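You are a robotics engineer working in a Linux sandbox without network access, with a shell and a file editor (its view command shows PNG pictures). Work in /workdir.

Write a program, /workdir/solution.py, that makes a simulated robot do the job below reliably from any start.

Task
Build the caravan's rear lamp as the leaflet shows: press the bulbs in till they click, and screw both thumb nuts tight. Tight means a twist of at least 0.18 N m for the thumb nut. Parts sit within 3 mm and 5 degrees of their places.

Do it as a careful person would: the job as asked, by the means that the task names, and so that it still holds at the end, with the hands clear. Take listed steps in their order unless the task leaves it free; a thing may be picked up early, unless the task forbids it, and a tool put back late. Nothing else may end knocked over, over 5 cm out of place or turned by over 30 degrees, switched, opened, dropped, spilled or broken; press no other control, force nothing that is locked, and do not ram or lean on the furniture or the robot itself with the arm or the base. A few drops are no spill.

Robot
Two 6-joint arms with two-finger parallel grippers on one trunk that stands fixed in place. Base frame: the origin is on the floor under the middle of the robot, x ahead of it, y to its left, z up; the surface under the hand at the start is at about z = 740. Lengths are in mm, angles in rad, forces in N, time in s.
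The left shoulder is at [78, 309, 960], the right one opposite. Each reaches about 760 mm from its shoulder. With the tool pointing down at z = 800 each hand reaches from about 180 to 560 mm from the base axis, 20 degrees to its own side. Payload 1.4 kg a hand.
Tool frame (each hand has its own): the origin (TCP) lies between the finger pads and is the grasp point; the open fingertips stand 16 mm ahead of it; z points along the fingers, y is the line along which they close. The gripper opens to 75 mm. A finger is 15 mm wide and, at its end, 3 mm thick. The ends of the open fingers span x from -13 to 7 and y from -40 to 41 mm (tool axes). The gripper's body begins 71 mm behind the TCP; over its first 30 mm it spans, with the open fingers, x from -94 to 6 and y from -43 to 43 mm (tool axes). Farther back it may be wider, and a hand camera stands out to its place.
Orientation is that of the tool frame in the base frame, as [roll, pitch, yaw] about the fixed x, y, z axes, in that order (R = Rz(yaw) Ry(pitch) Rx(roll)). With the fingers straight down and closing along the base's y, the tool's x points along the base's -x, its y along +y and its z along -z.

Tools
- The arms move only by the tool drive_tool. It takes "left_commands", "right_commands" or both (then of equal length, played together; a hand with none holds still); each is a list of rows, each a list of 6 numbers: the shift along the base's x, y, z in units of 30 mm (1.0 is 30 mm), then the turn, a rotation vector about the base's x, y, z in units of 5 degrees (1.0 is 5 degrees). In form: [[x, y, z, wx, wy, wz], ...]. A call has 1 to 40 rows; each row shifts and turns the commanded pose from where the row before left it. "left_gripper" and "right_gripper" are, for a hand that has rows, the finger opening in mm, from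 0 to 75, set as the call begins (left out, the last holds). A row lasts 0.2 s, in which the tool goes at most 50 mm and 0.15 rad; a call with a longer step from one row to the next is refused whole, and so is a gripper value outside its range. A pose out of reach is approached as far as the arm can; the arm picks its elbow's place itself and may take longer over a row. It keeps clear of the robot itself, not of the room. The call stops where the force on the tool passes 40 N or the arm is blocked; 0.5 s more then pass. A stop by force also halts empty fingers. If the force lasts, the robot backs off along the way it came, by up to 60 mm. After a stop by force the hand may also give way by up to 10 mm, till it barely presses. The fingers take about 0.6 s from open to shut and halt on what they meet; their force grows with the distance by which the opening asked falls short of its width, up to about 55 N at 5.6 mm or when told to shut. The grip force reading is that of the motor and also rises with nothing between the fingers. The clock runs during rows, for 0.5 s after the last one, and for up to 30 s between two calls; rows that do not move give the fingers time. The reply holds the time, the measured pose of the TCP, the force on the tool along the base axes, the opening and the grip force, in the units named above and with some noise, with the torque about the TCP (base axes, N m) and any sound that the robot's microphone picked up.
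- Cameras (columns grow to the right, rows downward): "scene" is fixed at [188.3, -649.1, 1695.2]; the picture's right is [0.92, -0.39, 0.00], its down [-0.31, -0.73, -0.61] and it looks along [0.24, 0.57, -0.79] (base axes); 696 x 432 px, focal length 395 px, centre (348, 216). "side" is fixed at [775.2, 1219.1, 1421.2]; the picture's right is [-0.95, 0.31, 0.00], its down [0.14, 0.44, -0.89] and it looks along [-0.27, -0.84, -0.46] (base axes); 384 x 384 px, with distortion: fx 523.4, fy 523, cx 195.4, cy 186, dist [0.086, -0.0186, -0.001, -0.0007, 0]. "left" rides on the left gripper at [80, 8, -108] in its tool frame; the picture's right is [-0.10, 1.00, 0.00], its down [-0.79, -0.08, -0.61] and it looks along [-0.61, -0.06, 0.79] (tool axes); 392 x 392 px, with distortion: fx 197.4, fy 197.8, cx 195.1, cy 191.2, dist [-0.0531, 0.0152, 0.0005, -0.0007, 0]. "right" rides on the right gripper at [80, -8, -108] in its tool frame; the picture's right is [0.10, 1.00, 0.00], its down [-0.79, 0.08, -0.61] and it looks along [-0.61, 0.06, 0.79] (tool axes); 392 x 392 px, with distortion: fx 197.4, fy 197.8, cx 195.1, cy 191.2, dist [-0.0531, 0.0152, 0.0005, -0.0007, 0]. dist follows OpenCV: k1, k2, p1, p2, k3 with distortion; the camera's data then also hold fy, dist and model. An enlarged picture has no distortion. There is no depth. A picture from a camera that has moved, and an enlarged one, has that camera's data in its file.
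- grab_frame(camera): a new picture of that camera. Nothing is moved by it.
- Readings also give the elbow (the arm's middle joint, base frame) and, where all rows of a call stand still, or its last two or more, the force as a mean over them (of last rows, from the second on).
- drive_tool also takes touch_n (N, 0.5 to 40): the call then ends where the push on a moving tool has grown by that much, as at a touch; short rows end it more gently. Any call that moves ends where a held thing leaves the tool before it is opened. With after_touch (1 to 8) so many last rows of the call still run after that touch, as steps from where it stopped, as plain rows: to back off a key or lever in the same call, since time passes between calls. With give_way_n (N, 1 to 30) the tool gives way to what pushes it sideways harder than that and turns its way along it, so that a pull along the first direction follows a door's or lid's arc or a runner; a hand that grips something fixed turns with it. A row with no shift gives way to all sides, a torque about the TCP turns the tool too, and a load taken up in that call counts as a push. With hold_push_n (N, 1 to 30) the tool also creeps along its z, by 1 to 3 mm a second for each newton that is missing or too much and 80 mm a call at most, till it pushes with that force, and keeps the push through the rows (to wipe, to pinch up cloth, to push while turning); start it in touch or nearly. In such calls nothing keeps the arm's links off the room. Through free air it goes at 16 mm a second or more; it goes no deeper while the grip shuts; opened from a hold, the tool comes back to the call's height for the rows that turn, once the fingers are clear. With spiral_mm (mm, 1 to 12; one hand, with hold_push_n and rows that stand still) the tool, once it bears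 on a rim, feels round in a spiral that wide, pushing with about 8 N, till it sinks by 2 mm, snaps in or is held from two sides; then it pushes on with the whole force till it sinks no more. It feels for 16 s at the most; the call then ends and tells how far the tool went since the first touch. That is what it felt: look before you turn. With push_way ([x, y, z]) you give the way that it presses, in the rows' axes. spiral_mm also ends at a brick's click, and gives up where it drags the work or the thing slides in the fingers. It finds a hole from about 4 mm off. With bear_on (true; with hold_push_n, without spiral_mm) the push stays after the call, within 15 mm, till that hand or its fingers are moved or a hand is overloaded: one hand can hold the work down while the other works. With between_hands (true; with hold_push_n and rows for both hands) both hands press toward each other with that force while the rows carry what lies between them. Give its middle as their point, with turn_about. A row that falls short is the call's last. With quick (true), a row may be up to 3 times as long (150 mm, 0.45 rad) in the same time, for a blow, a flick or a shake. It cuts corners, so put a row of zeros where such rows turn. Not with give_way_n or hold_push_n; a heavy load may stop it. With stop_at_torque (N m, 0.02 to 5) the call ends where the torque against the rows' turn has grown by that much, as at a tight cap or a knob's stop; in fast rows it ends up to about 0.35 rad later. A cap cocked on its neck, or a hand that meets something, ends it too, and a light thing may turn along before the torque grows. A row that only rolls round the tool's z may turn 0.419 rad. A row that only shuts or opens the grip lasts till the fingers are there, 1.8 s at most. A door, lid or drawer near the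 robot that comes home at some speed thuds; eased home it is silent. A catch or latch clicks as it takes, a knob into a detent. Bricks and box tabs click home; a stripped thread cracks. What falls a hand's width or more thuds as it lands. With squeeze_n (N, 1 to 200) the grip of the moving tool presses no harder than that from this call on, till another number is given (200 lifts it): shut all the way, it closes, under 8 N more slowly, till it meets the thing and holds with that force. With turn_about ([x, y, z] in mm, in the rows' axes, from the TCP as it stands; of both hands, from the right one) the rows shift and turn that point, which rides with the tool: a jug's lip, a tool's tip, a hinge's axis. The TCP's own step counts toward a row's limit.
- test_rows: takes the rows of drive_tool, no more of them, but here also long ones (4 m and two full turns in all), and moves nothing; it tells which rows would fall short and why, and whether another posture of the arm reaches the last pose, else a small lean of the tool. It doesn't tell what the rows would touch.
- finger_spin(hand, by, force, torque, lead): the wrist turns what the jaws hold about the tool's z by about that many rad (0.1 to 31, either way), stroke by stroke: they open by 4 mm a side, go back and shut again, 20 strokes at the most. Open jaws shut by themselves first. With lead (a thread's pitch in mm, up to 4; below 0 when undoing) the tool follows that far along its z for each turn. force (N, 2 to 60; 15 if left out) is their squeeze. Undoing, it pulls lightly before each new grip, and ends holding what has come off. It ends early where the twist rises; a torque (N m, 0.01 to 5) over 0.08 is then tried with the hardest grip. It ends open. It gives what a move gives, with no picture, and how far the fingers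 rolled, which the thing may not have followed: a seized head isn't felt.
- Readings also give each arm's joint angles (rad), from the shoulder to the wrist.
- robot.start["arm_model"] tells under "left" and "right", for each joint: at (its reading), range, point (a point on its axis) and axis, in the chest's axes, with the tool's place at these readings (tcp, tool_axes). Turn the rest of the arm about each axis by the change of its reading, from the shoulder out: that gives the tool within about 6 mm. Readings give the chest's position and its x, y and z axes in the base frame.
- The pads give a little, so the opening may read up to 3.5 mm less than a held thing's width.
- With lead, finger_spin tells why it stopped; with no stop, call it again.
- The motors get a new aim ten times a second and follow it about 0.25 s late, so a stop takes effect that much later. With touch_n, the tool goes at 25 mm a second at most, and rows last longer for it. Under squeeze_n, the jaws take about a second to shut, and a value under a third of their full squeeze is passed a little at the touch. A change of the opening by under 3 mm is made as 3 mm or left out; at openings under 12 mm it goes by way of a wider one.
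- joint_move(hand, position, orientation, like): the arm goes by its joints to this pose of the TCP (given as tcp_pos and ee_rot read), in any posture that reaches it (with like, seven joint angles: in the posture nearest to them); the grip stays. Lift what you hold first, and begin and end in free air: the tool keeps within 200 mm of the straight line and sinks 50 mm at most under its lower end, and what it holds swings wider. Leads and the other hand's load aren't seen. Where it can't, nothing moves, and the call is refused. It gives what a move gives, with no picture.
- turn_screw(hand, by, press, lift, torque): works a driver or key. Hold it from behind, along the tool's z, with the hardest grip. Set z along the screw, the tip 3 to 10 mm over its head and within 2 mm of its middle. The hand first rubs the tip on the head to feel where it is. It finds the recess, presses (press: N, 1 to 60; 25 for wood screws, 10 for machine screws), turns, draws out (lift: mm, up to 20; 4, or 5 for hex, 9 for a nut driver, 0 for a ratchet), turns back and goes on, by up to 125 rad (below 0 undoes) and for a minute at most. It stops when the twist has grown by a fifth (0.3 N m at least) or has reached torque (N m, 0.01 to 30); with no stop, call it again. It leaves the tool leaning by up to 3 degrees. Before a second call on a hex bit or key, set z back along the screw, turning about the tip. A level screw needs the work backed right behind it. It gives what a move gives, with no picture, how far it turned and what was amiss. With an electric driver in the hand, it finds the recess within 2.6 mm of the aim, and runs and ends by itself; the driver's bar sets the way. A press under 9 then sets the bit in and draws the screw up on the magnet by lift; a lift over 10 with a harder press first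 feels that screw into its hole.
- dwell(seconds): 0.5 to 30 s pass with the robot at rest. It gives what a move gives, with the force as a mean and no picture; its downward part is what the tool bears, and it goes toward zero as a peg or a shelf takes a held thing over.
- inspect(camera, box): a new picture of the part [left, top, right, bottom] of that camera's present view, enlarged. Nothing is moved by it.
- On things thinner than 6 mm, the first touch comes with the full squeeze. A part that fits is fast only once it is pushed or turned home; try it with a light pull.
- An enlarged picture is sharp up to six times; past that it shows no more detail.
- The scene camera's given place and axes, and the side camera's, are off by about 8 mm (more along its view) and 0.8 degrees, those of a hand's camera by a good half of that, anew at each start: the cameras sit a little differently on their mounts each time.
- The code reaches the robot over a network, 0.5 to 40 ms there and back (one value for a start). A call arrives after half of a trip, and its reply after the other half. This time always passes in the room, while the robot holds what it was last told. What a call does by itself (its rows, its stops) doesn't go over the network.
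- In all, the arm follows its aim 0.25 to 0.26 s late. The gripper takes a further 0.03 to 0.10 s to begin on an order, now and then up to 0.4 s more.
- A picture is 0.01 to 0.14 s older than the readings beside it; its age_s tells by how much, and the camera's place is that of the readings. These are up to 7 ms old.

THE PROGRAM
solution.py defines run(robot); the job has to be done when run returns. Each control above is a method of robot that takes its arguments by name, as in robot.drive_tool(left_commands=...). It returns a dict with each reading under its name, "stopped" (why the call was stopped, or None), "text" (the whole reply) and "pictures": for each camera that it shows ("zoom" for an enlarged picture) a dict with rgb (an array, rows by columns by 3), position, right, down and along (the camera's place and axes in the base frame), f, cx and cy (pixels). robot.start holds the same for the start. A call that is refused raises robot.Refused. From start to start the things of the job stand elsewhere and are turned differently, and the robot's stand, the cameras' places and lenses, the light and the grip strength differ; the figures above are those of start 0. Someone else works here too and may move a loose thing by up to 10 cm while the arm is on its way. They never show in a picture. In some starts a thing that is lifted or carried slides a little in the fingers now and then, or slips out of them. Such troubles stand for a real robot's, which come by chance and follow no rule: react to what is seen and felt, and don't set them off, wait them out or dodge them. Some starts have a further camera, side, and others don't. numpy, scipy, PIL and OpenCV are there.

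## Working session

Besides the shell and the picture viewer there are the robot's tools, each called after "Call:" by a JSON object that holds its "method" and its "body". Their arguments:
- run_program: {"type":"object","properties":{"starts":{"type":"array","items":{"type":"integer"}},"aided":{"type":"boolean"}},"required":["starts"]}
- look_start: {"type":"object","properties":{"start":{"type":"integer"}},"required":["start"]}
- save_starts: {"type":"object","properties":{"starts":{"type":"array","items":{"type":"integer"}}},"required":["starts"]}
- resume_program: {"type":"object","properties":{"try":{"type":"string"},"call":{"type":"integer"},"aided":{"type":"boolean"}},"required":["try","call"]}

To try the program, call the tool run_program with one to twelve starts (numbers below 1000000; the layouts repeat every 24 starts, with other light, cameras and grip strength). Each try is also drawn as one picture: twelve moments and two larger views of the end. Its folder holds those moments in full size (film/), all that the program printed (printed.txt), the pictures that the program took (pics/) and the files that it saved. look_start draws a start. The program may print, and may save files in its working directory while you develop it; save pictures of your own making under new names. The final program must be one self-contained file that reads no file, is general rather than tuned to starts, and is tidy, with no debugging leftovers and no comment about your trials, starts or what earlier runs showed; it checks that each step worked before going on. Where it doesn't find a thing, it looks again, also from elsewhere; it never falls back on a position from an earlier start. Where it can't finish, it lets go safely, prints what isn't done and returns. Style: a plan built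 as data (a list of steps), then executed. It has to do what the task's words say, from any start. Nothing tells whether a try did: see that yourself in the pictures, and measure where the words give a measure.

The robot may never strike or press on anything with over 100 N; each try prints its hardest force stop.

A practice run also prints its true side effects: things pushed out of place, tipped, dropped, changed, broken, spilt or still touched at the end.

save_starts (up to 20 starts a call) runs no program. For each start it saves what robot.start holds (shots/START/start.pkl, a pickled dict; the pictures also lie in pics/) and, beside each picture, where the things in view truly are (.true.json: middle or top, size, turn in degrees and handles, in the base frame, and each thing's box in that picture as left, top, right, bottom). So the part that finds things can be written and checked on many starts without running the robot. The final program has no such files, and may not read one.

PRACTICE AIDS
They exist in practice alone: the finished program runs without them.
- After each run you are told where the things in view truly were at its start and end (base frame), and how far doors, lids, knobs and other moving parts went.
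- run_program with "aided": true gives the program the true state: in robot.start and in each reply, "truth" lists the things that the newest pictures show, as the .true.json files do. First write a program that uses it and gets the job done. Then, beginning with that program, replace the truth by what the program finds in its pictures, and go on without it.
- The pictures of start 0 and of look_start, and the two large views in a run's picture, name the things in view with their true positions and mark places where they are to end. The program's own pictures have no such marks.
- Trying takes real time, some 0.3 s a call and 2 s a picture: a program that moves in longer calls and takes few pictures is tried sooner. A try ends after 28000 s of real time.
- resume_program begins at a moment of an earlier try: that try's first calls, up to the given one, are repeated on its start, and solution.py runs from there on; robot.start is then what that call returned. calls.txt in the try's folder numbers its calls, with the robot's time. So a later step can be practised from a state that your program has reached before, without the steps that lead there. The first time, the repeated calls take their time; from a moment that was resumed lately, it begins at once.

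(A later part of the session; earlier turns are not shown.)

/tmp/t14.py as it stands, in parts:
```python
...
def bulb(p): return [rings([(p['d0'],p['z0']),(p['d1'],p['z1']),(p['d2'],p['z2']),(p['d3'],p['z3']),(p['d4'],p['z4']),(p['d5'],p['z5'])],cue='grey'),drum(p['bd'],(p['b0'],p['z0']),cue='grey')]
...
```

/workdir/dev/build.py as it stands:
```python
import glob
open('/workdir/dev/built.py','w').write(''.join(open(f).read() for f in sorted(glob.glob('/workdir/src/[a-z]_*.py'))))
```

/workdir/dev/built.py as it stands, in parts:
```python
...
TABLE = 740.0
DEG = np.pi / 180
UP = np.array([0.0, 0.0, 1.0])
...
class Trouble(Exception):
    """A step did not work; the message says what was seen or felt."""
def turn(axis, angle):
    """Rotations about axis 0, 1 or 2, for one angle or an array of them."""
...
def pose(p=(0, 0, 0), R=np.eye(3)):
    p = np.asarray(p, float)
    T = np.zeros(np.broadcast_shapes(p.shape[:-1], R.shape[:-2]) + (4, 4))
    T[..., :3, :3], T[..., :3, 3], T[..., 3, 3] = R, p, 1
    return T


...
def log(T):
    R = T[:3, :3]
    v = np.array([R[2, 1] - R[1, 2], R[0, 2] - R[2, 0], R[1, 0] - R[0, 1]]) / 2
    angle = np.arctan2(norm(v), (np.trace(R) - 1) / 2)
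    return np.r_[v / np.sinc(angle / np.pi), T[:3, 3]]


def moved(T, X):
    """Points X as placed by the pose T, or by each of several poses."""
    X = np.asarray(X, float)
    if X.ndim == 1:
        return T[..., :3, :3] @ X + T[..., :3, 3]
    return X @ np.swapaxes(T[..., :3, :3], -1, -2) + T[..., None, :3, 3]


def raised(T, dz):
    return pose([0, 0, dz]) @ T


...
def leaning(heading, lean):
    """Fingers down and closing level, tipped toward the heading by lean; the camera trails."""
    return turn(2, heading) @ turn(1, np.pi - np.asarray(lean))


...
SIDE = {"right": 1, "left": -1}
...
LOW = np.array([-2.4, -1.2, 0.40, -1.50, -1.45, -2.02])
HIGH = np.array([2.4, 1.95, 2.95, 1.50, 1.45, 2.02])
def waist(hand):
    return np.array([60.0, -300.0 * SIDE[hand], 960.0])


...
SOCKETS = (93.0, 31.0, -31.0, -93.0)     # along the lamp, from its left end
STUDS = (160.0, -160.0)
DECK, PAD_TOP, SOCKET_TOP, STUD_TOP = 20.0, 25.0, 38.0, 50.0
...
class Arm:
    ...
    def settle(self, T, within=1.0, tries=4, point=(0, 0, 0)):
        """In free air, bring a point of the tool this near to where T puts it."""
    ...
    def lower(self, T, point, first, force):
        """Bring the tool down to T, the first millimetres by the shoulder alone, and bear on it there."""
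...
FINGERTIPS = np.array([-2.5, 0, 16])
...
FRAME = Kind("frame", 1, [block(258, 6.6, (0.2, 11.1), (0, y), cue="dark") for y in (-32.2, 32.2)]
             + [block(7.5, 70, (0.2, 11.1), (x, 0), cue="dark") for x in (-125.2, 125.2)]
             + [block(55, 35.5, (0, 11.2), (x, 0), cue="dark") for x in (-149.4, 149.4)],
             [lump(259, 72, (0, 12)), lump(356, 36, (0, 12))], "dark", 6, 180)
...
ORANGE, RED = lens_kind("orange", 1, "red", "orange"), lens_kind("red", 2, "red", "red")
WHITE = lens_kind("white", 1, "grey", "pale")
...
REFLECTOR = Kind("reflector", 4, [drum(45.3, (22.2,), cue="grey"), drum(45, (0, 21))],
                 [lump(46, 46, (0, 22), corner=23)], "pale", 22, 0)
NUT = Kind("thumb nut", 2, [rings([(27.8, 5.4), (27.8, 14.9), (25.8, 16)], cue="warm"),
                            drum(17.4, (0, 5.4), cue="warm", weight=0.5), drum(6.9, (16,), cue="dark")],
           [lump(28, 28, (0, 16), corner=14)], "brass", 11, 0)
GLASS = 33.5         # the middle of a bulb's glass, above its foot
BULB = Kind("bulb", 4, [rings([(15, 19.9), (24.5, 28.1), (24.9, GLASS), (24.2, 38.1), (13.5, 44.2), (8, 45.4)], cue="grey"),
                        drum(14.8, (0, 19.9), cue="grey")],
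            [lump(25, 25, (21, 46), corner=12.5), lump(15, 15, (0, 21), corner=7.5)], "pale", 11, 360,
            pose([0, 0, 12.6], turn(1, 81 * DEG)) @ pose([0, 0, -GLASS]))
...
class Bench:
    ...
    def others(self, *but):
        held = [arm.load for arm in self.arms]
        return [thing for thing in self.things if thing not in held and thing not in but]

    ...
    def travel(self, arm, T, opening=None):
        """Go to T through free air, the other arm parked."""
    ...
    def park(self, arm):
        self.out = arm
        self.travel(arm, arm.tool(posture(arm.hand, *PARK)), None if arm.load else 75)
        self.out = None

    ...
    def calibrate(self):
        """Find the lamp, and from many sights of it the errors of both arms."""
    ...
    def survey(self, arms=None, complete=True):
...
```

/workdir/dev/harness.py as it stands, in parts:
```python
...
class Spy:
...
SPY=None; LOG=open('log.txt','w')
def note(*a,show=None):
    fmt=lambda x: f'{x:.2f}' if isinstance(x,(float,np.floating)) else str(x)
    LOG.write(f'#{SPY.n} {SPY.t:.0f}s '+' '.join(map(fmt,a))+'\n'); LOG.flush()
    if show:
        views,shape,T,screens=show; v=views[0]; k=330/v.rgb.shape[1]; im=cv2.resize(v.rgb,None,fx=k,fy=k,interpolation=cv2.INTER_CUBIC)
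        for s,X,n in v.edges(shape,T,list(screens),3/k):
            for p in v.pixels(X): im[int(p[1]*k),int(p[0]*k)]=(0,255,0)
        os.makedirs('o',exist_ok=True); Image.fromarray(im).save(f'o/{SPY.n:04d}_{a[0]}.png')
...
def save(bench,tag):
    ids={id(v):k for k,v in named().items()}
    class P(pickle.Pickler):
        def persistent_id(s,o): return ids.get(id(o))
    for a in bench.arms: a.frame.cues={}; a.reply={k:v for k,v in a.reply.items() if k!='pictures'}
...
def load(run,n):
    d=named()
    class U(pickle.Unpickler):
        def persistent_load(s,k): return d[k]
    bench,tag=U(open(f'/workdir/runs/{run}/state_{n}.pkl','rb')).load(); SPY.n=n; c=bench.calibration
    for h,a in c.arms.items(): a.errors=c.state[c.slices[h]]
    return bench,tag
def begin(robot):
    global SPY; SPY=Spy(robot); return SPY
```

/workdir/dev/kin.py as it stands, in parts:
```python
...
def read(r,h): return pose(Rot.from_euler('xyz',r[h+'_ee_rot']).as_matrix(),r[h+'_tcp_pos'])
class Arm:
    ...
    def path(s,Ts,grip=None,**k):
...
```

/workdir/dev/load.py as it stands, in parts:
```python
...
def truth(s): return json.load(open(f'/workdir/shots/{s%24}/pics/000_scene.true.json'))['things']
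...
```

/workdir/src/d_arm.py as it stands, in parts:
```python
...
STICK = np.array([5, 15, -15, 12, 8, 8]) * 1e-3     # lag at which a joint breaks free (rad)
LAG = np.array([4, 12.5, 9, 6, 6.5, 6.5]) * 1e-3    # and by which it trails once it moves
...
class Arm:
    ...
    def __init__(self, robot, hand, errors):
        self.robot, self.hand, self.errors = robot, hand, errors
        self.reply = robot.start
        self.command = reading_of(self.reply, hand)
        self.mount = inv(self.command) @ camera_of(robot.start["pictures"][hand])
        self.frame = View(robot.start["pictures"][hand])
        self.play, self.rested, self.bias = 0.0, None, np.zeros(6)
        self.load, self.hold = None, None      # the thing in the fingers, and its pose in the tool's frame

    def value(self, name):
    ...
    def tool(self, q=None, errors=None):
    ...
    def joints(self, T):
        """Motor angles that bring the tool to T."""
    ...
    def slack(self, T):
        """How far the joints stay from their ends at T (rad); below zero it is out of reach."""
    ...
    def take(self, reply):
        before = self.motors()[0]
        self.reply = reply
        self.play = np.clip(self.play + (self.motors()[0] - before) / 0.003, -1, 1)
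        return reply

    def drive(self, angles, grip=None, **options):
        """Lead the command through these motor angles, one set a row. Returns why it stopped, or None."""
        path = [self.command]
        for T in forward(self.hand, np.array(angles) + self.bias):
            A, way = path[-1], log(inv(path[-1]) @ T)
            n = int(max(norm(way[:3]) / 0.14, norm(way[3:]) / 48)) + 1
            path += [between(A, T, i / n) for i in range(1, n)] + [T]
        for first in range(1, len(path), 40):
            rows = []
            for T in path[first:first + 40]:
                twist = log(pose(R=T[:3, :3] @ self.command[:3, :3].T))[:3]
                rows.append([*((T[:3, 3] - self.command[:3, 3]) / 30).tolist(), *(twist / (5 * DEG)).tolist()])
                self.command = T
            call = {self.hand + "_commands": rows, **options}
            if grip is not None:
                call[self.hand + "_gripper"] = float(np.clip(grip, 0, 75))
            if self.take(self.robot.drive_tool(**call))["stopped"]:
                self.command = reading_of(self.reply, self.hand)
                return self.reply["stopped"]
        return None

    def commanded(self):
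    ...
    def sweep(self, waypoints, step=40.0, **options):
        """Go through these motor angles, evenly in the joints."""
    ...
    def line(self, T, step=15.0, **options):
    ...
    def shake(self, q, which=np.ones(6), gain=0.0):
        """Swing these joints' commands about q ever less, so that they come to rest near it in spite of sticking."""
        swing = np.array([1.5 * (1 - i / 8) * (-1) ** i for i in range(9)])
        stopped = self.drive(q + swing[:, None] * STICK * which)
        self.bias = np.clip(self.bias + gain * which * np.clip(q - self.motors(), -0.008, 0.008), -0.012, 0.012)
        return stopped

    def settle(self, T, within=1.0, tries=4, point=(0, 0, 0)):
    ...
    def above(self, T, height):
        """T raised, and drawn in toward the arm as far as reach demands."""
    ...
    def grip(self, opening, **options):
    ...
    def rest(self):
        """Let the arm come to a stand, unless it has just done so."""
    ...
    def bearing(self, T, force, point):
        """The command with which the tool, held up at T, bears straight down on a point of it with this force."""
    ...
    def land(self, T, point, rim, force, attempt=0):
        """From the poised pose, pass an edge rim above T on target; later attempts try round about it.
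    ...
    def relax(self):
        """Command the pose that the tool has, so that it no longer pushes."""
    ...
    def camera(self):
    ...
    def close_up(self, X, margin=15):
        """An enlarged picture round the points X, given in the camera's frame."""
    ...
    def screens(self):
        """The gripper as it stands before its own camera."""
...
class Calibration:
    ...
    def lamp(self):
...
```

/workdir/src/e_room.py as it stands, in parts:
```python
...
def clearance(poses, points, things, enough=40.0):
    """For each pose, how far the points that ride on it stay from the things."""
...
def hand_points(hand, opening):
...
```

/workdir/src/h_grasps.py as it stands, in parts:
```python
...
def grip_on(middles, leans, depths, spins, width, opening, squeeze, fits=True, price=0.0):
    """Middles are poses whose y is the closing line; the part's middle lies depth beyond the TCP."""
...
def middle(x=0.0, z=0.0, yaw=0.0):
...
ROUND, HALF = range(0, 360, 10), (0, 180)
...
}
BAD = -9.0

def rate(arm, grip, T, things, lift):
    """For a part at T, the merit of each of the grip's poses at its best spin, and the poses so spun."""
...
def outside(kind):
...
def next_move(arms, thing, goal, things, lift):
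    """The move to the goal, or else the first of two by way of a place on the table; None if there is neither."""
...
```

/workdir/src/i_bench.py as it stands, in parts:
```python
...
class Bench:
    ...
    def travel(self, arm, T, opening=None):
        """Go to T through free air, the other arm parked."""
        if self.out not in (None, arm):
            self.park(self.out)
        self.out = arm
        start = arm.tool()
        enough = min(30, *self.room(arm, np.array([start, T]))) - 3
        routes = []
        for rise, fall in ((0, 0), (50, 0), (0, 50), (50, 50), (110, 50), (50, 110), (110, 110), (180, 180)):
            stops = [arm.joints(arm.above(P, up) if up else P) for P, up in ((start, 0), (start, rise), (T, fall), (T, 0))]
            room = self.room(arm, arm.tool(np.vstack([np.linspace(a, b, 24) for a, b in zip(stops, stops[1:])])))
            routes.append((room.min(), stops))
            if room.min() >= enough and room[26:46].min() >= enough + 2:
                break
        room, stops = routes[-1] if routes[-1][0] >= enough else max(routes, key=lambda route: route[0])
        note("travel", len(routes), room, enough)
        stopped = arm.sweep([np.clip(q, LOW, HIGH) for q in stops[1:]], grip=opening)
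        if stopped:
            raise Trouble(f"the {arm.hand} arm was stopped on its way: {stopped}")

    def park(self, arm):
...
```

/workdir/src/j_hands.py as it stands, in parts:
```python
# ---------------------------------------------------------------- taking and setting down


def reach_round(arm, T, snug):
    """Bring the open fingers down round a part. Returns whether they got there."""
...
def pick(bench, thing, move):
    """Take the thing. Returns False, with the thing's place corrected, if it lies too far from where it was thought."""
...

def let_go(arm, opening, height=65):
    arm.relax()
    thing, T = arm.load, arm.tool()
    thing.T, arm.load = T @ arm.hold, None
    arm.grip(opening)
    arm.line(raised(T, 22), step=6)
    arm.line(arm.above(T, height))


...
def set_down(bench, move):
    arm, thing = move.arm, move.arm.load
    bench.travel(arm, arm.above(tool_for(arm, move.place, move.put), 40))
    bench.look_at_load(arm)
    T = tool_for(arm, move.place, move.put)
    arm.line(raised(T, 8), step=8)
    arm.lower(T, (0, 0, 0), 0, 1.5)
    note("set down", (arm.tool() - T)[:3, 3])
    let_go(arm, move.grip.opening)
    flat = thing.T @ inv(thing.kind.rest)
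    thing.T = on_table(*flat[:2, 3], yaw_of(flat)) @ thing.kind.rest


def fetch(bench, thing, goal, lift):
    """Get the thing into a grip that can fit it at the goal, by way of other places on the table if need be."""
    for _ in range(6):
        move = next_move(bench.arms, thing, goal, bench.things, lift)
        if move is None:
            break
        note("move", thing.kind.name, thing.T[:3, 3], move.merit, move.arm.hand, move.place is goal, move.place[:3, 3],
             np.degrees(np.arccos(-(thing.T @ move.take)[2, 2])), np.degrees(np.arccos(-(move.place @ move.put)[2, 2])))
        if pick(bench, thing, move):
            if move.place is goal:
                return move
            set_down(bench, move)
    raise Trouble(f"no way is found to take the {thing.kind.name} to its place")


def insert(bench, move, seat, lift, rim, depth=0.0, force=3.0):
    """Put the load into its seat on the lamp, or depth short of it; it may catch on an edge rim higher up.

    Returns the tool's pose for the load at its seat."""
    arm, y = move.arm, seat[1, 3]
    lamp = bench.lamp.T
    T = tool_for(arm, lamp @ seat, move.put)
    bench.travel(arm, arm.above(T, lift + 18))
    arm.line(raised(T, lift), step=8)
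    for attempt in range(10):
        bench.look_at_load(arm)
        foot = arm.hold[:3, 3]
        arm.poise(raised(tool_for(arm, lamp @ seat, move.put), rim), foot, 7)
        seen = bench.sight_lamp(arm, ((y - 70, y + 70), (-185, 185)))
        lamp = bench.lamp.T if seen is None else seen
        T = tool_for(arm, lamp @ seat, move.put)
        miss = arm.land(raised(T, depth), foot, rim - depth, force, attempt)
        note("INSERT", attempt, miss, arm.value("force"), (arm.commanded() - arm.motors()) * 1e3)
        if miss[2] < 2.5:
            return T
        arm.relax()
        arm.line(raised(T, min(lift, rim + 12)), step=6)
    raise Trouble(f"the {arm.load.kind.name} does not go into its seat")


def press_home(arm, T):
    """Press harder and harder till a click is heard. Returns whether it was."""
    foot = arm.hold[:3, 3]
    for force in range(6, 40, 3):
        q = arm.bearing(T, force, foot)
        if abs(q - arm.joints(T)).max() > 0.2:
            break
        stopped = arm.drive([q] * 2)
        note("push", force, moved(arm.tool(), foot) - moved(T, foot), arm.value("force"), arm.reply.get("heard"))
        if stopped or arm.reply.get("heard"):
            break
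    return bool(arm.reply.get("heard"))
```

```bash
cd /workdir && grep -v -E ' (aim|settle|travel|STOPPED) ' runs/023_start0/log.txt | cut -c1-130 | sed 's/None False//' | awk '!/back/ || NR<8'
```

```text
#697 1094s back [-1.4 -0.5  3.1] [-1.4, 0.5, 0.3] tz -0.01 44.40 -1.43 -115.40 
#699 1106s stroke 0 0.51 [-0.4  1.   2.6] [-3.4, 0.7, -0.9] tz -0.04 27.50 1.61 61.40 None True
#702 1116s back [-1.1 -0.3  2.7] [5.2, -2.3, -1.2] tz 0.00 43.50 -1.43 -115.50 
#704 1124s stroke 1 0.84 [-1.1 -0.1  2.1] [-3.3, 2.2, -0.4] tz -0.09 27.50 0.54 124.80 None True
#707 1131s back [-0.9 -1.   3.3] [4.8, -2.2, -0.7] tz -0.02 43.50 -1.43 -115.30 
#709 1140s stroke 2 1.16 [-1.4  0.2  1.8] [-4.5, 0.4, 0.3] tz -0.07 27.50 0.43 131.00 None True
#712 1146s back [-1.5  0.7  2.3] [-1.6, 1.8, -0.4] tz -0.05 44.50 -1.43 -115.40 
#714 1154s stroke 3 1.45 [ 0.4 -1.4  2. ] [-0.7, -0.3, -0.5] tz -0.10 27.40 0.29 139.70 None True
#719 1168s stroke 4 1.76 [-1.  -0.3  1.6] [-0.8, 1.2, -0.5] tz -0.04 26.90 0.37 135.10 None True
#724 1182s stroke 5 2.05 [-1.1 -0.3  0.8] [-1.6, 1.0, 0.2] tz -0.09 27.40 0.30 139.40 None True
#729 1196s stroke 6 2.34 [-1.3 -0.   0.3] [-1.3, 0.3, 0.4] tz -0.05 26.90 0.30 139.50 None True
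#734 1209s stroke 7 2.63 [-0.8 -0.6  0.8] [-3.1, 0.5, -0.1] tz -0.06 27.50 0.25 142.20 None True
#739 1223s stroke 8 2.91 [-0.3 -0.5  0.7] [-0.9, 0.2, 0.3] tz -0.08 26.90 0.24 142.70 None True
#744 1237s stroke 9 3.18 [-0.1 -1.   0.1] [0.1, 0.5, 0.0] tz 0.01 27.40 0.16 147.50 None True
#749 1251s stroke 10 3.45 [-0.2 -1.1  0.6] [-3.7, 1.1, 0.1] tz -0.09 27.20 0.19 146.00 None True
#754 1265s stroke 11 3.73 [-0.3 -0.8 -0.4] [0.7, 0.4, 0.1] tz -0.04 26.90 0.19 145.90 None True
#759 1279s stroke 12 3.99 [-0.8 -0.2 -1.6] [-1.0, 0.4, -0.7] tz -0.05 27.40 0.12 150.40 None True
#764 1290s stroke 13 4.25 [-1.3 -0.7 -1.6] [-2.8, 0.9, -0.1] tz -0.08 27.50 0.12 150.20 None True
#769 1303s stroke 14 4.52 [-0.3 -1.  -1. ] [-0.8, 0.1, -0.1] tz -0.05 27.40 0.15 148.50 None True
#774 1316s stroke 15 4.78 [-0.6 -0.6 -1.7] [-1.6, 0.1, -0.1] tz -0.04 27.40 0.10 151.40 None True
#779 1327s stroke 16 4.90 [ 0.8 -0.5 -0.9] [4.9, -1.6, 1.9] tz -0.05 26.90 -0.72 -157.40 None True
#780 1328s CHECKPOINT tight
#789 1344s wind -0.97 [-0.9 -0.7  3.6] [-1.1, 1.5, 1.5] tz 0.19 26.40 0.17 147.00 
#790 1344s wind -0.95 [-1.1 -0.8  3.6] [-3.9, 2.1, 1.4] tz 0.31 26.40 0.19 145.80 
#791 1345s wind -0.92 [-1.  -0.8  3.8] [-0.3, 0.5, 2.3] tz 0.29 26.40 0.21 144.80 
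#792 1346s wind -0.90 [-0.8 -0.8  3.9] [4.6, -2.2, 2.6] tz 0.28 26.40 0.23 143.40 
#793 1346s wind -0.87 [-0.9 -0.7  3.8] [-0.4, 0.0, 1.4] tz 0.33 26.40 0.25 142.20 
#794 1347s wind -0.85 [-1.  -0.8  3.7] [-0.2, 0.2, 1.2] tz 0.36 26.40 0.27 141.10 
#795 1348s wind -0.82 [-0.9 -0.8  3.7] [2.2, 0.5, 2.4] tz 0.33 26.40 0.29 139.70 
#796 1349s wind -0.80 [-0.8 -0.8  3.8] [2.5, 0.1, 2.6] tz 0.36 26.40 0.31 138.50 
#797 1350s wind -0.77 [-1.  -0.6  3.4] [-2.3, 0.9, 2.6] tz 0.43 26.40 0.33 137.30 
#798 1350s wind -0.75 [-0.8 -0.7  3.4] [2.8, -0.1, 2.2] tz 0.44 26.40 0.35 135.90 
#799 1351s wind -0.72 [-0.9 -0.8  3.5] [1.8, 0.1, -0.1] tz 0.47 26.40 0.37 134.60 
#800 1352s wind -0.70 [-0.6 -0.8  3.8] [6.8, -2.0, 1.9] tz 0.48 26.40 0.39 133.20 
#801 1352s wind -0.67 [-0.9 -0.7  3.4] [0.8, 0.3, 2.2] tz 0.51 26.40 0.41 132.20 
#802 1353s wind -0.65 [-0.7 -0.9  3.5] [3.9, -0.5, 5.4] tz 0.62 26.40 0.43 130.80 
#803 1354s wind -0.62 [-0.7 -0.8  3.5] [3.7, -2.2, 2.9] tz 0.54 26.40 0.46 129.50 
#804 1355s wind -0.60 [-0.7 -1.   3.7] [4.0, -0.9, 2.1] tz 0.59 26.40 0.47 128.30 
#805 1355s wind -0.57 [-0.6 -0.8  3.9] [3.3, -0.8, 0.3] tz 0.57 26.40 0.50 126.70 
#806 1356s wind -0.55 [-0.8 -1.1  3.6] [-0.1, -0.2, 1.4] tz 0.66 26.40 0.51 125.90 
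#807 1357s wind -0.52 [-0.7 -0.7  3.6] [0.5, -0.8, -0.4] tz 0.66 26.40 0.54 124.50 
#808 1358s wind -0.50 [-0.4 -0.8  3.8] [5.2, -1.6, 3.3] tz 0.70 26.40 0.56 122.90 
#809 1358s wind -0.47 [-0.5 -0.9  3.8] [6.3, -2.5, 1.2] tz 0.82 26.40 0.58 121.80 
#810 1359s wind -0.45 [-0.5 -0.6  3.3] [3.1, -0.2, 3.2] tz 0.68 26.40 0.60 120.50 
```

```bash
cd /workdir
python - <<'EOF'
p='src/j_hands.py'; s=open(p).read()
a=s.index('def press_home(')
s=s[:a]+'''def press_home(arm, T, foot):
    """Press harder and harder, as far as the joints allow, till a click is heard. Returns whether it was."""
    for force in range(6, 37, 3):
        q = arm.bearing(T, force, foot)
        if abs(q - arm.joints(T)).max() > 0.2 or arm.drive([q] * 2) or arm.heard:
            break
    note("pushed", force, moved(arm.tool(), foot) - moved(T, foot), arm.value("force"), arm.heard)
    arm.relax()
    return bool(arm.heard)


def press_from_above(bench, bulb):
    """Take a bulb that stands in its socket with upright fingers and press it home. Returns whether it clicked."""
    options = [(arm, *rate(arm, UPRIGHT, bulb.T, bench.others(bulb), 25)) for arm in bench.arms]
    arm, merit, tools = max(options, key=lambda option: option[1].max())
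    T = bulb.T @ tools[merit.argmax()]
    bench.travel(arm, arm.above(T, 45), UPRIGHT.opening)
    arm.line(arm.above(T, 25))
    clicked = False
    if reach_round(arm, T, snug=False):
        arm.grip(0, squeeze_n=UPRIGHT.squeeze)
        arm.heard = None
        clicked = press_home(arm, arm.tool(), moved(inv(T), bulb.T[:3, 3]))
    withdraw(arm, UPRIGHT.opening)
    return clicked


def strokes(bench, nut):
    """The arm and the tool poses, clockwise round the stud, of the longest stroke that there is room for."""
    spins, best = pose(R=turn(2, np.arange(0, -720, -4) * DEG)), (0, None, None)
    for arm, lean in itertools.product(bench.arms, range(0, 31, 5)):
        tools = nut.T @ spins @ middle(0, 14) @ pose(R=leaning(0, lean * DEG)) @ pose([2, 0, -9])
        free = (arm.slack(raised(tools, 6)) > 0.06) & (abs(arm.joints(tools)[:, 5]) < 1.7)
        free[free] = clearance(tools[free], hand_points(arm.hand, NUT_OPENING), bench.others(nut)) > 2
        for able, run in itertools.groupby(range(len(free)), free.__getitem__):
            run = list(run)
            if able and len(run) - lean / 2 > best[0]:
                best = len(run) - lean / 2, arm, tools[run]
    if best[0] < 3:
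        raise Trouble("no hand has room to turn the thumb nut")
    note("strokes", best[1].hand, len(best[2]) * 4, np.degrees(np.arccos(-best[2][0, 2, 2])))
    return best[1:]


def twist(arm, tools, force=0.0, **options):
    """Lead the tool through these poses. Returns the torque against a clockwise turn at the end."""
    q = arm.joints(tools)
    push = [arm.bearing(T, force, FINGERTIPS) for T in tools[1:]]
    stopped = arm.drive(push + LAG * np.tanh(np.diff(q, axis=0) / 0.002), **options)
    if stopped:
        raise Trouble(f"the turning of the thumb nut was stopped: {stopped}")
    return arm.value("ft_torque")[2]


def screw_down(bench, nut):
    """Run the nut down with a grip that slips before any harm is done, then tighten it in small steps."""
    arm, tools = strokes(bench, nut)
    start = tools[len(tools) // 2]
    bench.travel(arm, arm.above(start, 45), NUT_OPENING)
    arm.line(arm.above(start, 22))
    if not reach_round(arm, start, snug=False):
        raise Trouble("the fingers do not get round the thumb nut")
    at, seated, torques = len(tools) // 2, False, []
    for _ in range(int(11 * 90 / len(tools)) + 3):
        twist(arm, tools[np.linspace(at, 0, at // 4 + 2).astype(int)], quick=True)
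        arm.grip(0, squeeze_n=40 if seated else 8)
        if abs(arm.value("opening") - 27.5) > 3:
            raise Trouble(f"the fingers closed to {arm.value('opening')} mm on the thumb nut")
        at, torques = len(tools) - 1, []
        if seated:
            for at in range(1, len(tools)):
                torques.append(twist(arm, tools[at - 1:at + 1]))
                if np.mean(torques[-2:]) > TIGHT or torques[-1] > 1.3 * TIGHT:
                    note("TIGHT", torques, arm.heard)
                    withdraw(arm, NUT_OPENING)
                    return
        else:
            torques = [twist(arm, tools[np.linspace(0, at, at // 2 + 2).astype(int)], 1.5)]
        seated = torques[-1] > 0.17
        note("stroke", torques, arm.value("force"), arm.value("opening"), (arm.tool() - tools[at])[:3, 3], arm.heard)
        arm.relax()
        arm.grip(NUT_OPENING)
    raise Trouble("the thumb nut turns without getting tight")


'''
s=s.replace('''def let_go(arm, opening, height=65):
    arm.relax()
    thing, T = arm.load, arm.tool()
    thing.T, arm.load = T @ arm.hold, None
    arm.grip(opening)
    arm.line(raised(T, 22), step=6)
    arm.line(arm.above(T, height))
''','''def withdraw(arm, opening):
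    """Stop pushing, open the fingers and lift them clear."""
    arm.relax()
    T = arm.tool()
    if arm.load:
        arm.load.T, arm.load = T @ arm.hold, None
    arm.grip(opening)
    arm.line(raised(T, 22), step=6)
    arm.line(arm.above(T, 65))
''').replace("let_go(arm, move.grip.opening)","withdraw(arm, move.grip.opening)")
s=s.replace('''# ---------------------------------------------------------------- taking and setting down

''','''# ---------------------------------------------------------------- taking, setting down and fitting

NUT_OPENING = 43
TIGHT = 0.42         # N m as read: the 0.18 asked for, the joints' friction and a margin

''')
open(p,'w').write(s)
p='src/d_arm.py'; s=open(p).read()
s=s.replace('''        self.reply = reply
        self.play = np''','''        self.reply, self.heard = reply, reply.get("heard") or self.heard
        self.play = np''').replace("self.load, self.hold = None, None ","self.heard = None\n        self.load, self.hold = None, None ")
open(p,'w').write(s)
p='src/h_grasps.py'; s=open(p).read()
s=s.replace("BAD = -9.0","UPRIGHT = grip_on([middle(0, GLASS)], range(0, 25, 4), (6, 8, 10), ROUND, 25, 43, 35)\nBAD = -9.0")
open(p,'w').write(s)
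EOF
cat > src/k_job.py <<'EOF'
# ---------------------------------------------------------------- the job


@dataclass
class Step:
    words: str
    kind: Kind
    seat: np.ndarray     # the part's place on the lamp
    lift: float          # how high over its seat the part is free of the rest
    rim: float           # how high over its seat it may catch on an edge
    short: float = 0.0   # how far short of its seat it may come to rest before it is fastened
    fasten: object = None
    part: Thing = None


def click_in(bench, step, arm, T):
    clicked = press_home(arm, T, arm.hold[:3, 3])
    leave(bench, step, arm)
    if not clicked and not press_from_above(bench, step.part):
        raise Trouble("the bulb does not click")


def screw_tight(bench, step, arm, T):
    leave(bench, step, arm)
    screw_down(bench, step.part)


def leave(bench, step, arm, T=None):
    step.part = arm.load
    withdraw(arm, min(arm.value("opening") + 17, 75))
    step.part.T, step.part.fitted = bench.lamp.T @ step.seat, True
    arm.rest()
    note("left", step.words, keep=(arm, step.part, bench))


def across(y, z):
    return pose([0, y, z], turn(2, np.pi / 2))


PLAN = ([Step(f"reflector {i + 1} over its socket", REFLECTOR, pose([0, y, PAD_TOP]), 25, 13) for i, y in enumerate(SOCKETS)]
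        + [Step(f"bulb {i + 1} pressed in", BULB, pose([0, y, PAD_TOP]), 28, 13, 6, click_in) for i, y in enumerate(SOCKETS)]
        + [Step(f"{kind.name} over bulb {i + 1}", kind, across(y, DECK), 66, 27)
           for i, (y, kind) in enumerate(zip(SOCKETS, (ORANGE, RED, WHITE, RED)))]
        + [Step("frame over the lenses", FRAME, across(0, 24), 64, 54)]
        + [Step(f"thumb nut {i + 1} screwed tight", NUT, pose([0, y, 36]), 26, 14, 6, screw_tight) for i, y in enumerate(STUDS)])


def carry_out(bench, step):
    loose = [thing for thing in bench.things if thing.kind is step.kind and not thing.fitted]
    move = fetch(bench, sorted(loose, key=lambda thing: -thing.T[1, 3]), bench.lamp.T @ step.seat, step.lift)
    T = insert(bench, move, step.seat, step.lift, step.rim, step.short)
    (step.fasten or leave)(bench, step, move.arm, T)


def recover(bench):
    """Put down whatever is held, get clear and look the table over anew."""
    for arm in bench.arms:
        if arm is bench.out:
            withdraw(arm, 75)
    bench.survey()


def work(bench, steps):
    for step in steps:
        for attempt in range(3):
            try:
                carry_out(bench, step)
                break
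            except Trouble as trouble:
                note("TROUBLE", step.words, trouble)
                recover(bench)
        else:
            raise Trouble(step.words)
        note("CHECK", bench, PLAN.index(step) + 1)
    bench.park(bench.out)


EOF
python - <<'EOF'
p='/workdir/src/j_hands.py'; s=open(p).read()
a=s.index('def fetch('); b=s.index('def insert(')
s=s[:a]+'''def fetch(bench, things, goal, lift):
    """Get one of the things into a grip that can fit it at the goal, by way of other places on the table if need be."""
    for _ in range(8):
        moves = ((thing, next_move(bench.arms, thing, goal, bench.things, lift)) for thing in things)
        thing, move = next(((thing, move) for thing, move in moves if move), (None, None))
        if move is None:
            break
        things = [thing]
        note("move", thing.kind.name, thing.T[:3, 3], move.merit, move.arm.hand, move.place is goal, move.place[:3, 3],
             np.degrees(np.arccos(-(thing.T @ move.take)[2, 2])), np.degrees(np.arccos(-(move.place @ move.put)[2, 2])))
        if pick(bench, thing, move):
            if move.place is goal:
                return move
            set_down(bench, move)
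    raise Trouble("no part is found that can be taken to its place")


'''+s[b:]
s=s.replace("        miss = arm.land(raised(T, depth)","        arm.heard = None\n        miss = arm.land(raised(T, depth)")
open(p,'w').write(s)
p='/workdir/dev/harness.py'; s=open(p).read()
s=s.replace('''def note(*a,show=None):
''','''def note(*a,show=None,keep=None):
    if a[0]=='CHECK': return save(a[1],a[2])
    if keep:
        arm,thing,bench=keep; C=B.inv(arm.camera())@thing.T; v=arm.close_up(B.moved(C,B.outside(thing.kind)),15)
        os.makedirs('o',exist_ok=True); pickle.dump(dict(v=v,C=C,kind=thing.kind.name,screens=bench.screens(arm,thing)),open(f'o/{SPY.n:04d}_left.pkl','wb'))
''').replace("    for h,a in c.arms.items(): a.errors=c.state[c.slices[h]]\n","    for h,a in c.arms.items(): a.errors=c.state[c.slices[h]]; a.heard=None\n")
open(p,'w').write(s)
EOF
cat > dev/mk.py <<'EOF'
# usage: mk.py            -> whole run ;  mk.py RUN N [first step] [last step] -> resume from a checkpoint
import sys,shutil,time,subprocess
subprocess.run(['python','/workdir/dev/build.py']); a=sys.argv[1:]
s="import sys; sys.path.insert(0,'/workdir/dev')\nimport harness as H\nfrom built import *\ndef run(robot):\n    spy=H.begin(robot)\n"
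if a: s+=f"    bench,k=H.load('{a[0]}',{a[1]}); k={a[2] if len(a)>2 else 'k'}; last={a[3] if len(a)>3 else 99}\n    if k<0: bench.survey(); k=0\n"
else: s+="    bench=Bench(spy); bench.calibrate(); H.save(bench,-1); bench.survey(); H.save(bench,0); k=0; last=99\n"
s+="    try: work(bench,PLAN[k:last])\n    except Trouble as t: print('GAVE UP',t)\n"
open('/workdir/solution.py','w').write(s)
EOF
cat > tools/lg <<'EOF'
#!/bin/bash
# compact log: lg RUN [pattern]
grep -E "${2:-TROUBLE|STOPPED|INSERT [1-9]|pushed|TIGHT|survey|strokes}" /workdir/runs/$1/log.txt | cut -c1-${3:-170}
EOF
chmod +x tools/lg; python dev/mk.py 020_start0 655 13
```

```text
(no output)
```

Call:
{"method": "resume_program", "body": {"try": "020_start0", "call": 655}}

```text
start 0: the program ran to its end; ended at 1810 s after 532 calls; force stops 0; side effects: none; picture: runs/024_start0/film.png
truly, at the start (base frame, mm): lamp reflector middle [647.0, 442.0, 751.0], turned -9.0 degrees; orange lens middle [373.0, -143.0, 769.0], turned -35.0 degrees; lamp reflector middle [538.0, 494.0, 751.0], turned -49.0 degrees; red lens middle [347.0, 253.0, 769.0], turned 174.0 degrees; lamp reflector middle [433.0, -240.0, 751.0], turned 173.0 degrees; white lens middle [459.0, 268.0, 769.0], turned 157.0 degrees; lamp reflector middle [569.0, -275.0, 751.0], turned -87.0 degrees; red lens middle [660.0, -311.0, 769.0], turned -58.0 degrees; lens frame middle [669.0, -37.0, 746.0], turned -94.0 degrees; light bulb middle [655.0, -399.0, 751.0], turned -30.0 degrees; light bulb middle [547.0, -526.0, 751.0], turned -63.0 degrees; light bulb middle [492.0, -278.0, 751.0], turned -134.0 degrees; light bulb middle [379.0, -306.0, 751.0], turned -179.0 degrees; thumb nut middle [581.0,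 305.0, 748.0], turned -55.0 degrees; thumb nut middle [687.0, 302.0, 748.0], turned 67.0 degrees; bulb holder middle [540.0, -405.0, 748.0], turned -90.0 degrees
truly, at the end (base frame, mm): orange lens middle [495.0, 93.0, 789.0], turned -90.0 degrees; red lens middle [495.0, 31.0, 789.0], turned 90.0 degrees; white lens middle [495.0, -31.0, 789.0], turned 90.0 degrees; red lens middle [495.0, -92.0, 789.0], turned 90.0 degrees; lens frame middle [495.0, -1.0, 770.0], turned 90.0 degrees; thumb nut middle [495.0, 160.0, 784.0], turned -61.0 degrees; thumb nut middle [495.0, -160.0, 784.0], turned 161.0 degrees; bulb holder middle [540.0, -405.0, 748.0], turned -90.0 degrees
GAVE UP thumb nut 2 screwed tight
```

```bash
cd /workdir && tools/lg 024_start0 'TROUBLE|STOPPED|INSERT|TIGHT|stroke|move' 130
```

```text
#655 0s move thumb nut [582.6 309.8 740. ] 2.21 left True [495.9 163.3 776. ] 0.00 0.00
#677 1030s INSERT 0 [ 0.1 -0.3 -1.3] [2.2, 0.4, 4.7] [ 0.9 24.4 14.  -3.1 12.1  1.5]
#683 1035s strokes left 208 0.00
#691 1058s stroke [0.03] [2.9, -0.3, 0.9] 27.50 [ 1.2  1.5 -2.1] None
#696 1074s stroke [0.15] [3.0, -0.7, 1.3] 27.90 [ 1.5  2.4 -2.4] None
#701 1091s stroke [0.07] [0.4, 0.3, 0.4] 26.90 [ 1.3  2.8 -2.1] None
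#706 1108s stroke [0.13] [2.2, -1.5, 1.0] 27.20 [ 1.2  1.8 -2.1] None
#711 1124s stroke [0.15] [3.6, -1.1, 1.3] 27.50 [ 0.9  1.3 -1.5] None
#716 1140s stroke [0.08] [4.0, -1.0, 1.3] 27.40 [ 1.3  1.2 -1.8] None
#721 1156s stroke [0.16] [0.2, 0.4, 0.5] 27.00 [ 0.7  1.  -2.4] None
#726 1173s stroke [0.22] [0.4, -0.2, 1.1] 27.50 [ 0.5  0.9 -1.9] None
#781 1222s stroke [0.06, 0.08, 0.05, 0.02, 0.08, 0.04, 0.02, 0.06, 0.06, 0.09, 0.07, 0.04, 0.09, 0.07, 0.09, 0.08, 0.08, 0.06, 0.0
#836 1270s stroke [0.06, 0.05, 0.08, 0.05, 0.05, 0.1, 0.07, 0.02, 0.09, 0.07, 0.06, 0.04, 0.11, 0.08, 0.05, 0.06, 0.1, 0.07, 0.09,
#882 1312s TIGHT [0.08, 0.07, 0.07, 0.07, 0.08, 0.06, 0.08, 0.08, 0.05, 0.09, 0.08, 0.05, 0.05, 0.05, 0.05, 0.05, 0.05, 0.08, 0.06
#886 1316s move thumb nut [687.5 306.  740. ] 2.36 left False [ 284.6 -259.8  740. ] 36.00 36.00
#907 1353s move thumb nut [ 284.7 -257.7  740. ] 2.22 right True [ 495.9 -156.6  776. ] 0.00 0.00
#936 1405s INSERT 0 [-3.3 -0.9  9.1] [-3.2, -1.4, 5.9] [ -2.5  51.5  -5.6 -18.7 -16.8   1.2]
#952 1429s INSERT 1 [-0.3  0.5 -0.1] [0.6, -0.2, 3.0] [ -3.5  11.1   7.9  -0.1 -19.1  -1.3]
#958 1434s strokes right 204 0.00
#966 1458s stroke [0.04] [4.7, 1.9, 0.3] 27.20 [ 0.1  2.5 -1.2] None
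#971 1474s stroke [0.05] [3.2, 1.1, 2.4] 27.40 [ 0.3  3.1 -0.5] None
#976 1491s stroke [0.11] [6.0, 2.5, -0.3] 27.70 [ 0.4  3.  -1. ] None
#981 1508s stroke [0.04] [5.0, 1.6, 0.9] 26.90 [ 0.5  2.9 -0.1] None
#986 1525s stroke [0.04] [3.5, 0.9, 1.8] 27.90 [ 0.4  3.4 -1. ] None
#991 1542s stroke [0.04] [3.7, 1.2, 1.0] 27.00 [ 0.5  2.  -1.1] None
#996 1558s stroke [0.06] [3.2, 1.0, 0.4] 27.70 [ 0.4  2.8 -0.9] None
#1001 1575s stroke [0.09] [5.2, 1.4, 0.2] 27.00 [ 0.5  2.1 -1.2] None
#1006 1592s stroke [0.06] [-1.1, 0.4, 0.5] 27.70 [ 0.2  2.7 -0.6] None
#1011 1609s stroke [0.04] [5.8, 2.5, 0.3] 27.00 [ 0.4  2.1 -1.2] None
#1016 1626s stroke [0.13] [1.7, 0.1, 0.5] 27.50 [ 0.2  2.7 -1.4] None
#1021 1642s stroke [0.07] [3.7, 1.9, 0.8] 27.20 [ 0.3  6.7 -2.1] None
#1026 1661s STOPPED stopped in row 28 (right hand): the held thing left the tool; the commanded pose is now the measured one
#1026 1661s TROUBLE thumb nut 2 screwed tight the turning of the thumb nut was stopped: stopped in row 28 (right hand): the held t
#1027 1661s STOPPED stopped (right hand): the held thing left the tool; the commanded pose is now the measured one
#1079 1709s TROUBLE thumb nut 2 screwed tight no part is found that can be taken to its place
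#1133 1759s TROUBLE thumb nut 2 screwed tight no part is found that can be taken to its place
```

```bash
cd /workdir
grep TIGHT runs/024_start0/log.txt | rev | cut -c1-90 | rev
python - <<'EOF'
p='src/j_hands.py'; s=open(p).read()
a=s.index('def twist(')
s=s[:a]+'''def twist(arm, tools, force=0.0, **options):
    """Lead the tool through these poses. Returns whether it was stopped."""
    q = arm.joints(tools)
    push = [arm.bearing(T, force, FINGERTIPS) for T in tools[1:]]
    return arm.drive(push + LAG * np.tanh(np.diff(q, axis=0) / 0.002), **options)


def screw_down(bench, nut):
    """Turn the nut stroke by stroke, in small steps wherever it resists, till the twist read is enough."""
    arm, tools = strokes(bench, nut)
    at, last, torques = len(tools) // 2, len(tools) - 1, [0.0]
    bench.travel(arm, arm.above(tools[at], 45), NUT_OPENING)
    arm.line(arm.above(tools[at], 22))
    if not reach_round(arm, tools[at], snug=False):
        raise Trouble("the fingers do not get round the thumb nut")
    for _ in range(10 * 90 // last + 2):
        twist(arm, tools[np.linspace(at, 0, at // 4 + 2).astype(int)], quick=True)
        arm.grip(0, squeeze_n=45)
        if abs(arm.value("opening") - 27) > 3:
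            raise Trouble(f"the fingers closed to {arm.value('opening')} mm on the thumb nut")
        at, checking = 0, 0
        while at < last:
            if checking or max(torques[-2:]) > 0.2:
                twist(arm, tools[at:at + 2])
                at, checking = at + 1, max(checking - 1, 0)
            elif twist(arm, tools[np.linspace(at, last, (last - at) // 2 + 2).astype(int)], 1.5, stop_at_torque=0.22, may_stop=True):
                at, checking = norm(tools - arm.tool(), axis=(1, 2)).argmin() if False else nearest_turn(tools, arm.tool(), at), 2
            else:
                at = last
            torques.append(arm.value("ft_torque")[2])
            if not checking and min(torques[-2:]) > 0.8 * TIGHT and np.mean(torques[-2:]) > TIGHT:
                note("TIGHT", torques[-10:], arm.heard)
                withdraw(arm, NUT_OPENING)
                return
        note("stroke", len(torques), torques[-3:], arm.value("force"), arm.value("opening"), (arm.tool() - tools[at])[:3, 3], arm.heard)
        arm.relax()
        arm.grip(NUT_OPENING)
    raise Trouble("the thumb nut turns without getting tight")


'''
s=s.replace("at, checking = norm(tools - arm.tool(), axis=(1, 2)).argmin() if False else nearest_turn(tools, arm.tool(), at), 2","at, checking = max(at, norm((tools - arm.tool())[:, :3, :3], axis=(1, 2)).argmin()), 2")
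s=s.replace("or arm.drive([q] * 2) or arm.heard","or arm.drive([q] * 2, may_stop=True) or arm.heard")
s=s.replace("TIGHT = 0.42 ","TIGHT = 0.40 ")
open(p,'w').write(s)
p='src/d_arm.py'; s=open(p).read()
s=s.replace('''def drive(self, angles, grip=None, **options):
        """Lead the command through these motor angles, one set a row. Returns why it stopped, or None."""''','''def drive(self, angles, grip=None, may_stop=False, **options):
        """Lead the command through these motor angles, one set a row. Returns whether it was stopped."""''')
s=s.replace('''                return self.reply["stopped"]
        return None
''','''                if not may_stop or "left the tool" in self.reply["stopped"]:
                    raise Trouble(self.reply["stopped"])
                return True
        return False
''')
s=s.replace('''        stopped = self.drive(q + swing[:, None] * STICK * which)
''','''        self.drive(q + swing[:, None] * STICK * which)
''').replace("-0.012, 0.012)\n        return stopped\n","-0.012, 0.012)\n")
open(p,'w').write(s)
p='src/i_bench.py'; s=open(p).read()
s=s.replace('''        stopped = arm.sweep([np.clip(q, LOW, HIGH) for q in stops[1:]], grip=opening)
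        if stopped:
            raise Trouble(f"the {arm.hand} arm was stopped on its way: {stopped}")
''','''        arm.sweep([np.clip(q, LOW, HIGH) for q in stops[1:]], grip=opening)
''')
open(p,'w').write(s)
EOF
cat /tmp/t20.py
```

```text
exec(open('/workdir/dev/load.py').read())
C=pickle.load(open('/workdir/dev/cal007.pkl','rb'))
LEAF={0:(757,-15),1:(751,34),2:(752,166),3:(703,-44),4:(717,-21),5:(736,96),6:(756,8),7:(699,-35),8:(729,116),9:(719,-107),10:(767,-4),11:(730,-18)}
KN={'lens frame':FRAME,'lamp reflector':REFLECTOR,'light bulb':BULB,'bulb holder':HOLDER,'thumb nut':NUT,'red lens':RED,'orange lens':ORANGE,'white lens':WHITE}
def world(s):
    cal=Calibration(Stub(s)); cal.state[:3]=496,round(C[s][1]/50)*50,0
    th=[Thing(BASE,cal.lamp()),STAND,Thing(LEAFLET,on_table(*LEAF[s])@LEAFLET.rest)]
    for t in truth(s):
        k=KN[t['name']]; T=on_table(*t['centre'][:2],t['yaw']*DEG)
        th.append(Thing(k,T@(pose([10,0,0]) if k is BULB else pose())@k.rest))
    return cal,th
STEPS=[(REFLECTOR,y,PAD_TOP,0,25) for y in SOCKETS]+[(BULB,y,26,0,25) for y in SOCKETS]+[(k,y,DECK,90,55) for k,y in zip((ORANGE,RED,WHITE,RED),SOCKETS)]+[(FRAME,0,24,90,60)]+[(NUT,y,36,0,20) for y in STUDS]
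if __name__=='__main__':
  for s in map(int,sys.argv[1:]):
    cal,th=world(s); arms=list(cal.arms.values()); o=[]; t0=time.time()
    for k,y,z,yaw,lift in STEPS:
        goal=cal.lamp()@pose([0,y,z],turn(2,yaw*DEG)); thing=max([t for t in th if t.kind is k and not t.fitted],key=lambda t:t.T[1,3]); w=k.name[:2]
        for i in range(3):
            m=next_move(arms,thing,goal,th,lift)
            if m is None: w+=f'!{min(norm((thing.T[:3,3]-waist(h))[:2]) for h in SIDE):.0f}'; break
            lean=lambda T:np.degrees(np.arcsin(-T[2,0]))
            w+=f' {m.arm.hand[0]}{m.merit:.1f}'+(f'({lean(m.place@m.put):.0f})' if m.place is goal and k in(BULB,FRAME,NUT) else ''); thing.T=m.place
            if m.place is goal: break
        thing.T=goal; thing.fitted=True; o.append(w)
    print(s,*o,round(time.time()-t0),sep='|')bash: rev: command not found
bash: rev: command not found
```

```bash
cd /workdir && grep TIGHT runs/024_start0/log.txt | tail -c 90; sed -i 's/(BULB,y,26,0,25)/(BULB,y,25,0,28)/; s/DECK,90,55/DECK,90,66/; s/24,90,60/24,90,64/; s/36,0,20/36,0,26/' /tmp/t20.py; cp /tmp/t20.py dev/t20.py; (OMP_NUM_THREADS=1 python /tmp/t20.py 0 1 2 3 4 5 > /tmp/o1 & OMP_NUM_THREADS=1 python /tmp/t20.py 6 7 8 9 10 11 > /tmp/o2; wait); cat /tmp/o1 /tmp/o2 | cut -d'|' -f1,6-
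```

```text
, 0.06, 0.06, 0.08, 0.04, 0.07, 0.09, 0.12, 0.15, 0.24, 0.3, 0.36, 0.37, 0.41, 0.44] None
0|bu r2.0 r1.3(63)|bu r2.2 l1.3(63)|bu r1.2 r1.3(63)|bu r1.8 r1.3(63)|or l2.5|re l2.5|wh l2.4|re r2.1|fr!663|th l2.2(0)|th l2.4 r2.2(0)|16
1|bu r1.2(66)|bu r1.3(63)|bu r1.7 r1.3(63)|bu!652|or l2.6|re l2.1 l2.6|wh l2.6|re r2.1|fr r2.4 l2.2(0)|th l2.2(0)|th r1.8(32)|12
2|bu!624|bu r2.0 r1.3(63)|bu l1.2(63)|bu r2.4 r1.3(63)|or r2.2 l2.6|re l2.6|wh l2.6|re l2.6|fr l2.5 l2.2(0)|th l2.2(0)|th l2.0(20)|13
3|bu r1.3(63)|bu r1.3(63)|bu r1.3(63)|bu r1.1 r1.3(63)|or r2.4|re l2.0|wh l2.8 r2.6|re r2.6|fr l2.5 r2.2(0)|th l2.2(0)|th l1.0 r2.2(0)|10
4|bu r0.8 l1.3(63)|bu r2.3 r1.3(63)|bu r1.5 r1.3(63)|bu r1.9 r1.3(63)|or r2.4|re l2.4|wh l2.7 r2.6|re r2.3|fr l2.6 r2.2(0)|th l2.2(0)|th l2.4 r2.2(0)|15
5|bu r2.0 r1.3(63)|bu r2.1 l1.3(63)|bu r1.3(63)|bu r2.1 r1.3(63)|or l2.6|re l2.6|wh l2.3 l2.4|re l2.6|fr l2.1 l2.2(0)|th l2.2(0)|th l2.0(20)|15
6|bu l1.3(63)|bu r1.3(63)|bu!612|bu r1.5 l1.3(63)|or l2.1|re l2.6|wh l2.6|re r2.4|fr r1.7 l2.2(0)|th l1.8(32)|th l1.8(32)|11
7|bu r1.9 r1.3(63)|bu!658|bu r1.7 l1.3(63)|bu!625|or r2.3|re l2.4|wh r2.5|re r2.4 r2.6|fr r2.2 r2.2(0)|th l2.2(0)|th l2.3 r2.2(0)|11
8|bu r1.2(63)|bu!619|bu r1.7 r1.3(63)|bu r1.8 r1.3(63)|or l2.3|re l2.5|wh l2.5|re r2.5|fr l2.2 l2.2(0)|th l2.2(0)|th l1.7(32)|11
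9|bu l2.0 l1.3(63)|bu!581|bu r1.9 r1.3(63)|bu!715|or r2.7 l2.6|re l2.5|wh l2.4 l2.4|re r2.6|fr!613|th l1.7(40)|th r2.2(0)|12
10|bu l1.7 l1.3(63)|bu r2.0 r1.3(63)|bu r1.3(63)|bu r1.8 l1.3(63)|or l2.5|re r2.5|wh l2.0 r2.6|re r2.6|fr r2.4 r2.2(0)|th l2.2(0)|th l2.3 r2.2(0)|14
11|bu r2.2 l1.3(63)|bu r0.9 r1.3(63)|bu!716|bu r1.7 r1.3(63)|or r2.8 r2.4|re l2.4|wh l2.3 r2.6|re r2.6|fr l2.5 r2.2(0)|th l2.2(0)|th r1.9(24)|12
```

```bash
cd /workdir && cat > /tmp/f1.py <<'EOF'
exec(open('/workdir/dev/load.py').read())
for s in range(12):
    o=[]
    for t in truth(s):
        c=np.array(t['centre']); r=min(norm((c-waist(h))[:2]) for h in SIDE)
        if r>645: o.append(f"{t['name'].split()[-1]} {c[0]:.0f},{c[1]:.0f} r{r:.0f}")
    print(s,'; '.join(o))
A=np.array([t['centre'] for s in range(12) for t in truth(s)]); print(A.min(0),A.max(0))
EOF
python /tmp/f1.py
cat > solution.py <<'EOF'
import sys,pickle; sys.path.insert(0,'/workdir/dev')
import harness as H
from built import *
def run(robot):
    note=H.note; spy=H.begin(robot); bench,_=H.load('009_start0',167)
    for a in bench.arms: a.bias=np.zeros(6); a.reply=robot.start; a.relax()
    arm=bench.arms[1]; p=np.array([620,620.,740]); w=p-waist('left'); hd=np.arctan2(w[1],w[0])
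    for lean,roll in ((62,0),(66,35),(66,-35),(68,90)):
        T=lambda z: pose(p+[0,0,z],leaning(hd,lean*DEG)@turn(2,roll*DEG))
        bench.travel(arm,T(70),30); arm.line(T(50)); arm.settle(T(50),tries=1)
        arm.lower(T(5),(0,0,0),0,2); t=arm.tool(); P=hand_points('left',30); z=moved(t,P)[:,2]-TABLE
        note('RES',lean,roll,'tcp',t[2,3]-TABLE,'lean',np.degrees(np.arccos(-t[2,2])),'cam',arm.camera()[2,3]-TABLE,'lowest',z.min(),P[z.argmin()],arm.value('force'))
        arm.relax(); arm.line(T(70))
EOF
python dev/build.py
```

```text
0 frame 669,-37 r663
1 reflector 683,-3 r690; bulb 717,-248 r659
2 lens 713,-235 r656; bulb 634,1 r647
3 lens 715,260 r656; nut 748,370 r692
4 reflector 699,459 r658; bulb 696,-436 r650
5 
6 reflector 689,555 r679; frame 664,70 r646
7 bulb 728,-309 r668
8 reflector 720,-171 r672
9 bulb 783,-395 r729; nut 698,417 r649
10 lens 719,401 r667; frame 680,-78 r659
11 reflector 732,-311 r672; bulb 732,-473 r694
[ 262. -571.  746.] [783. 590. 769.]
```

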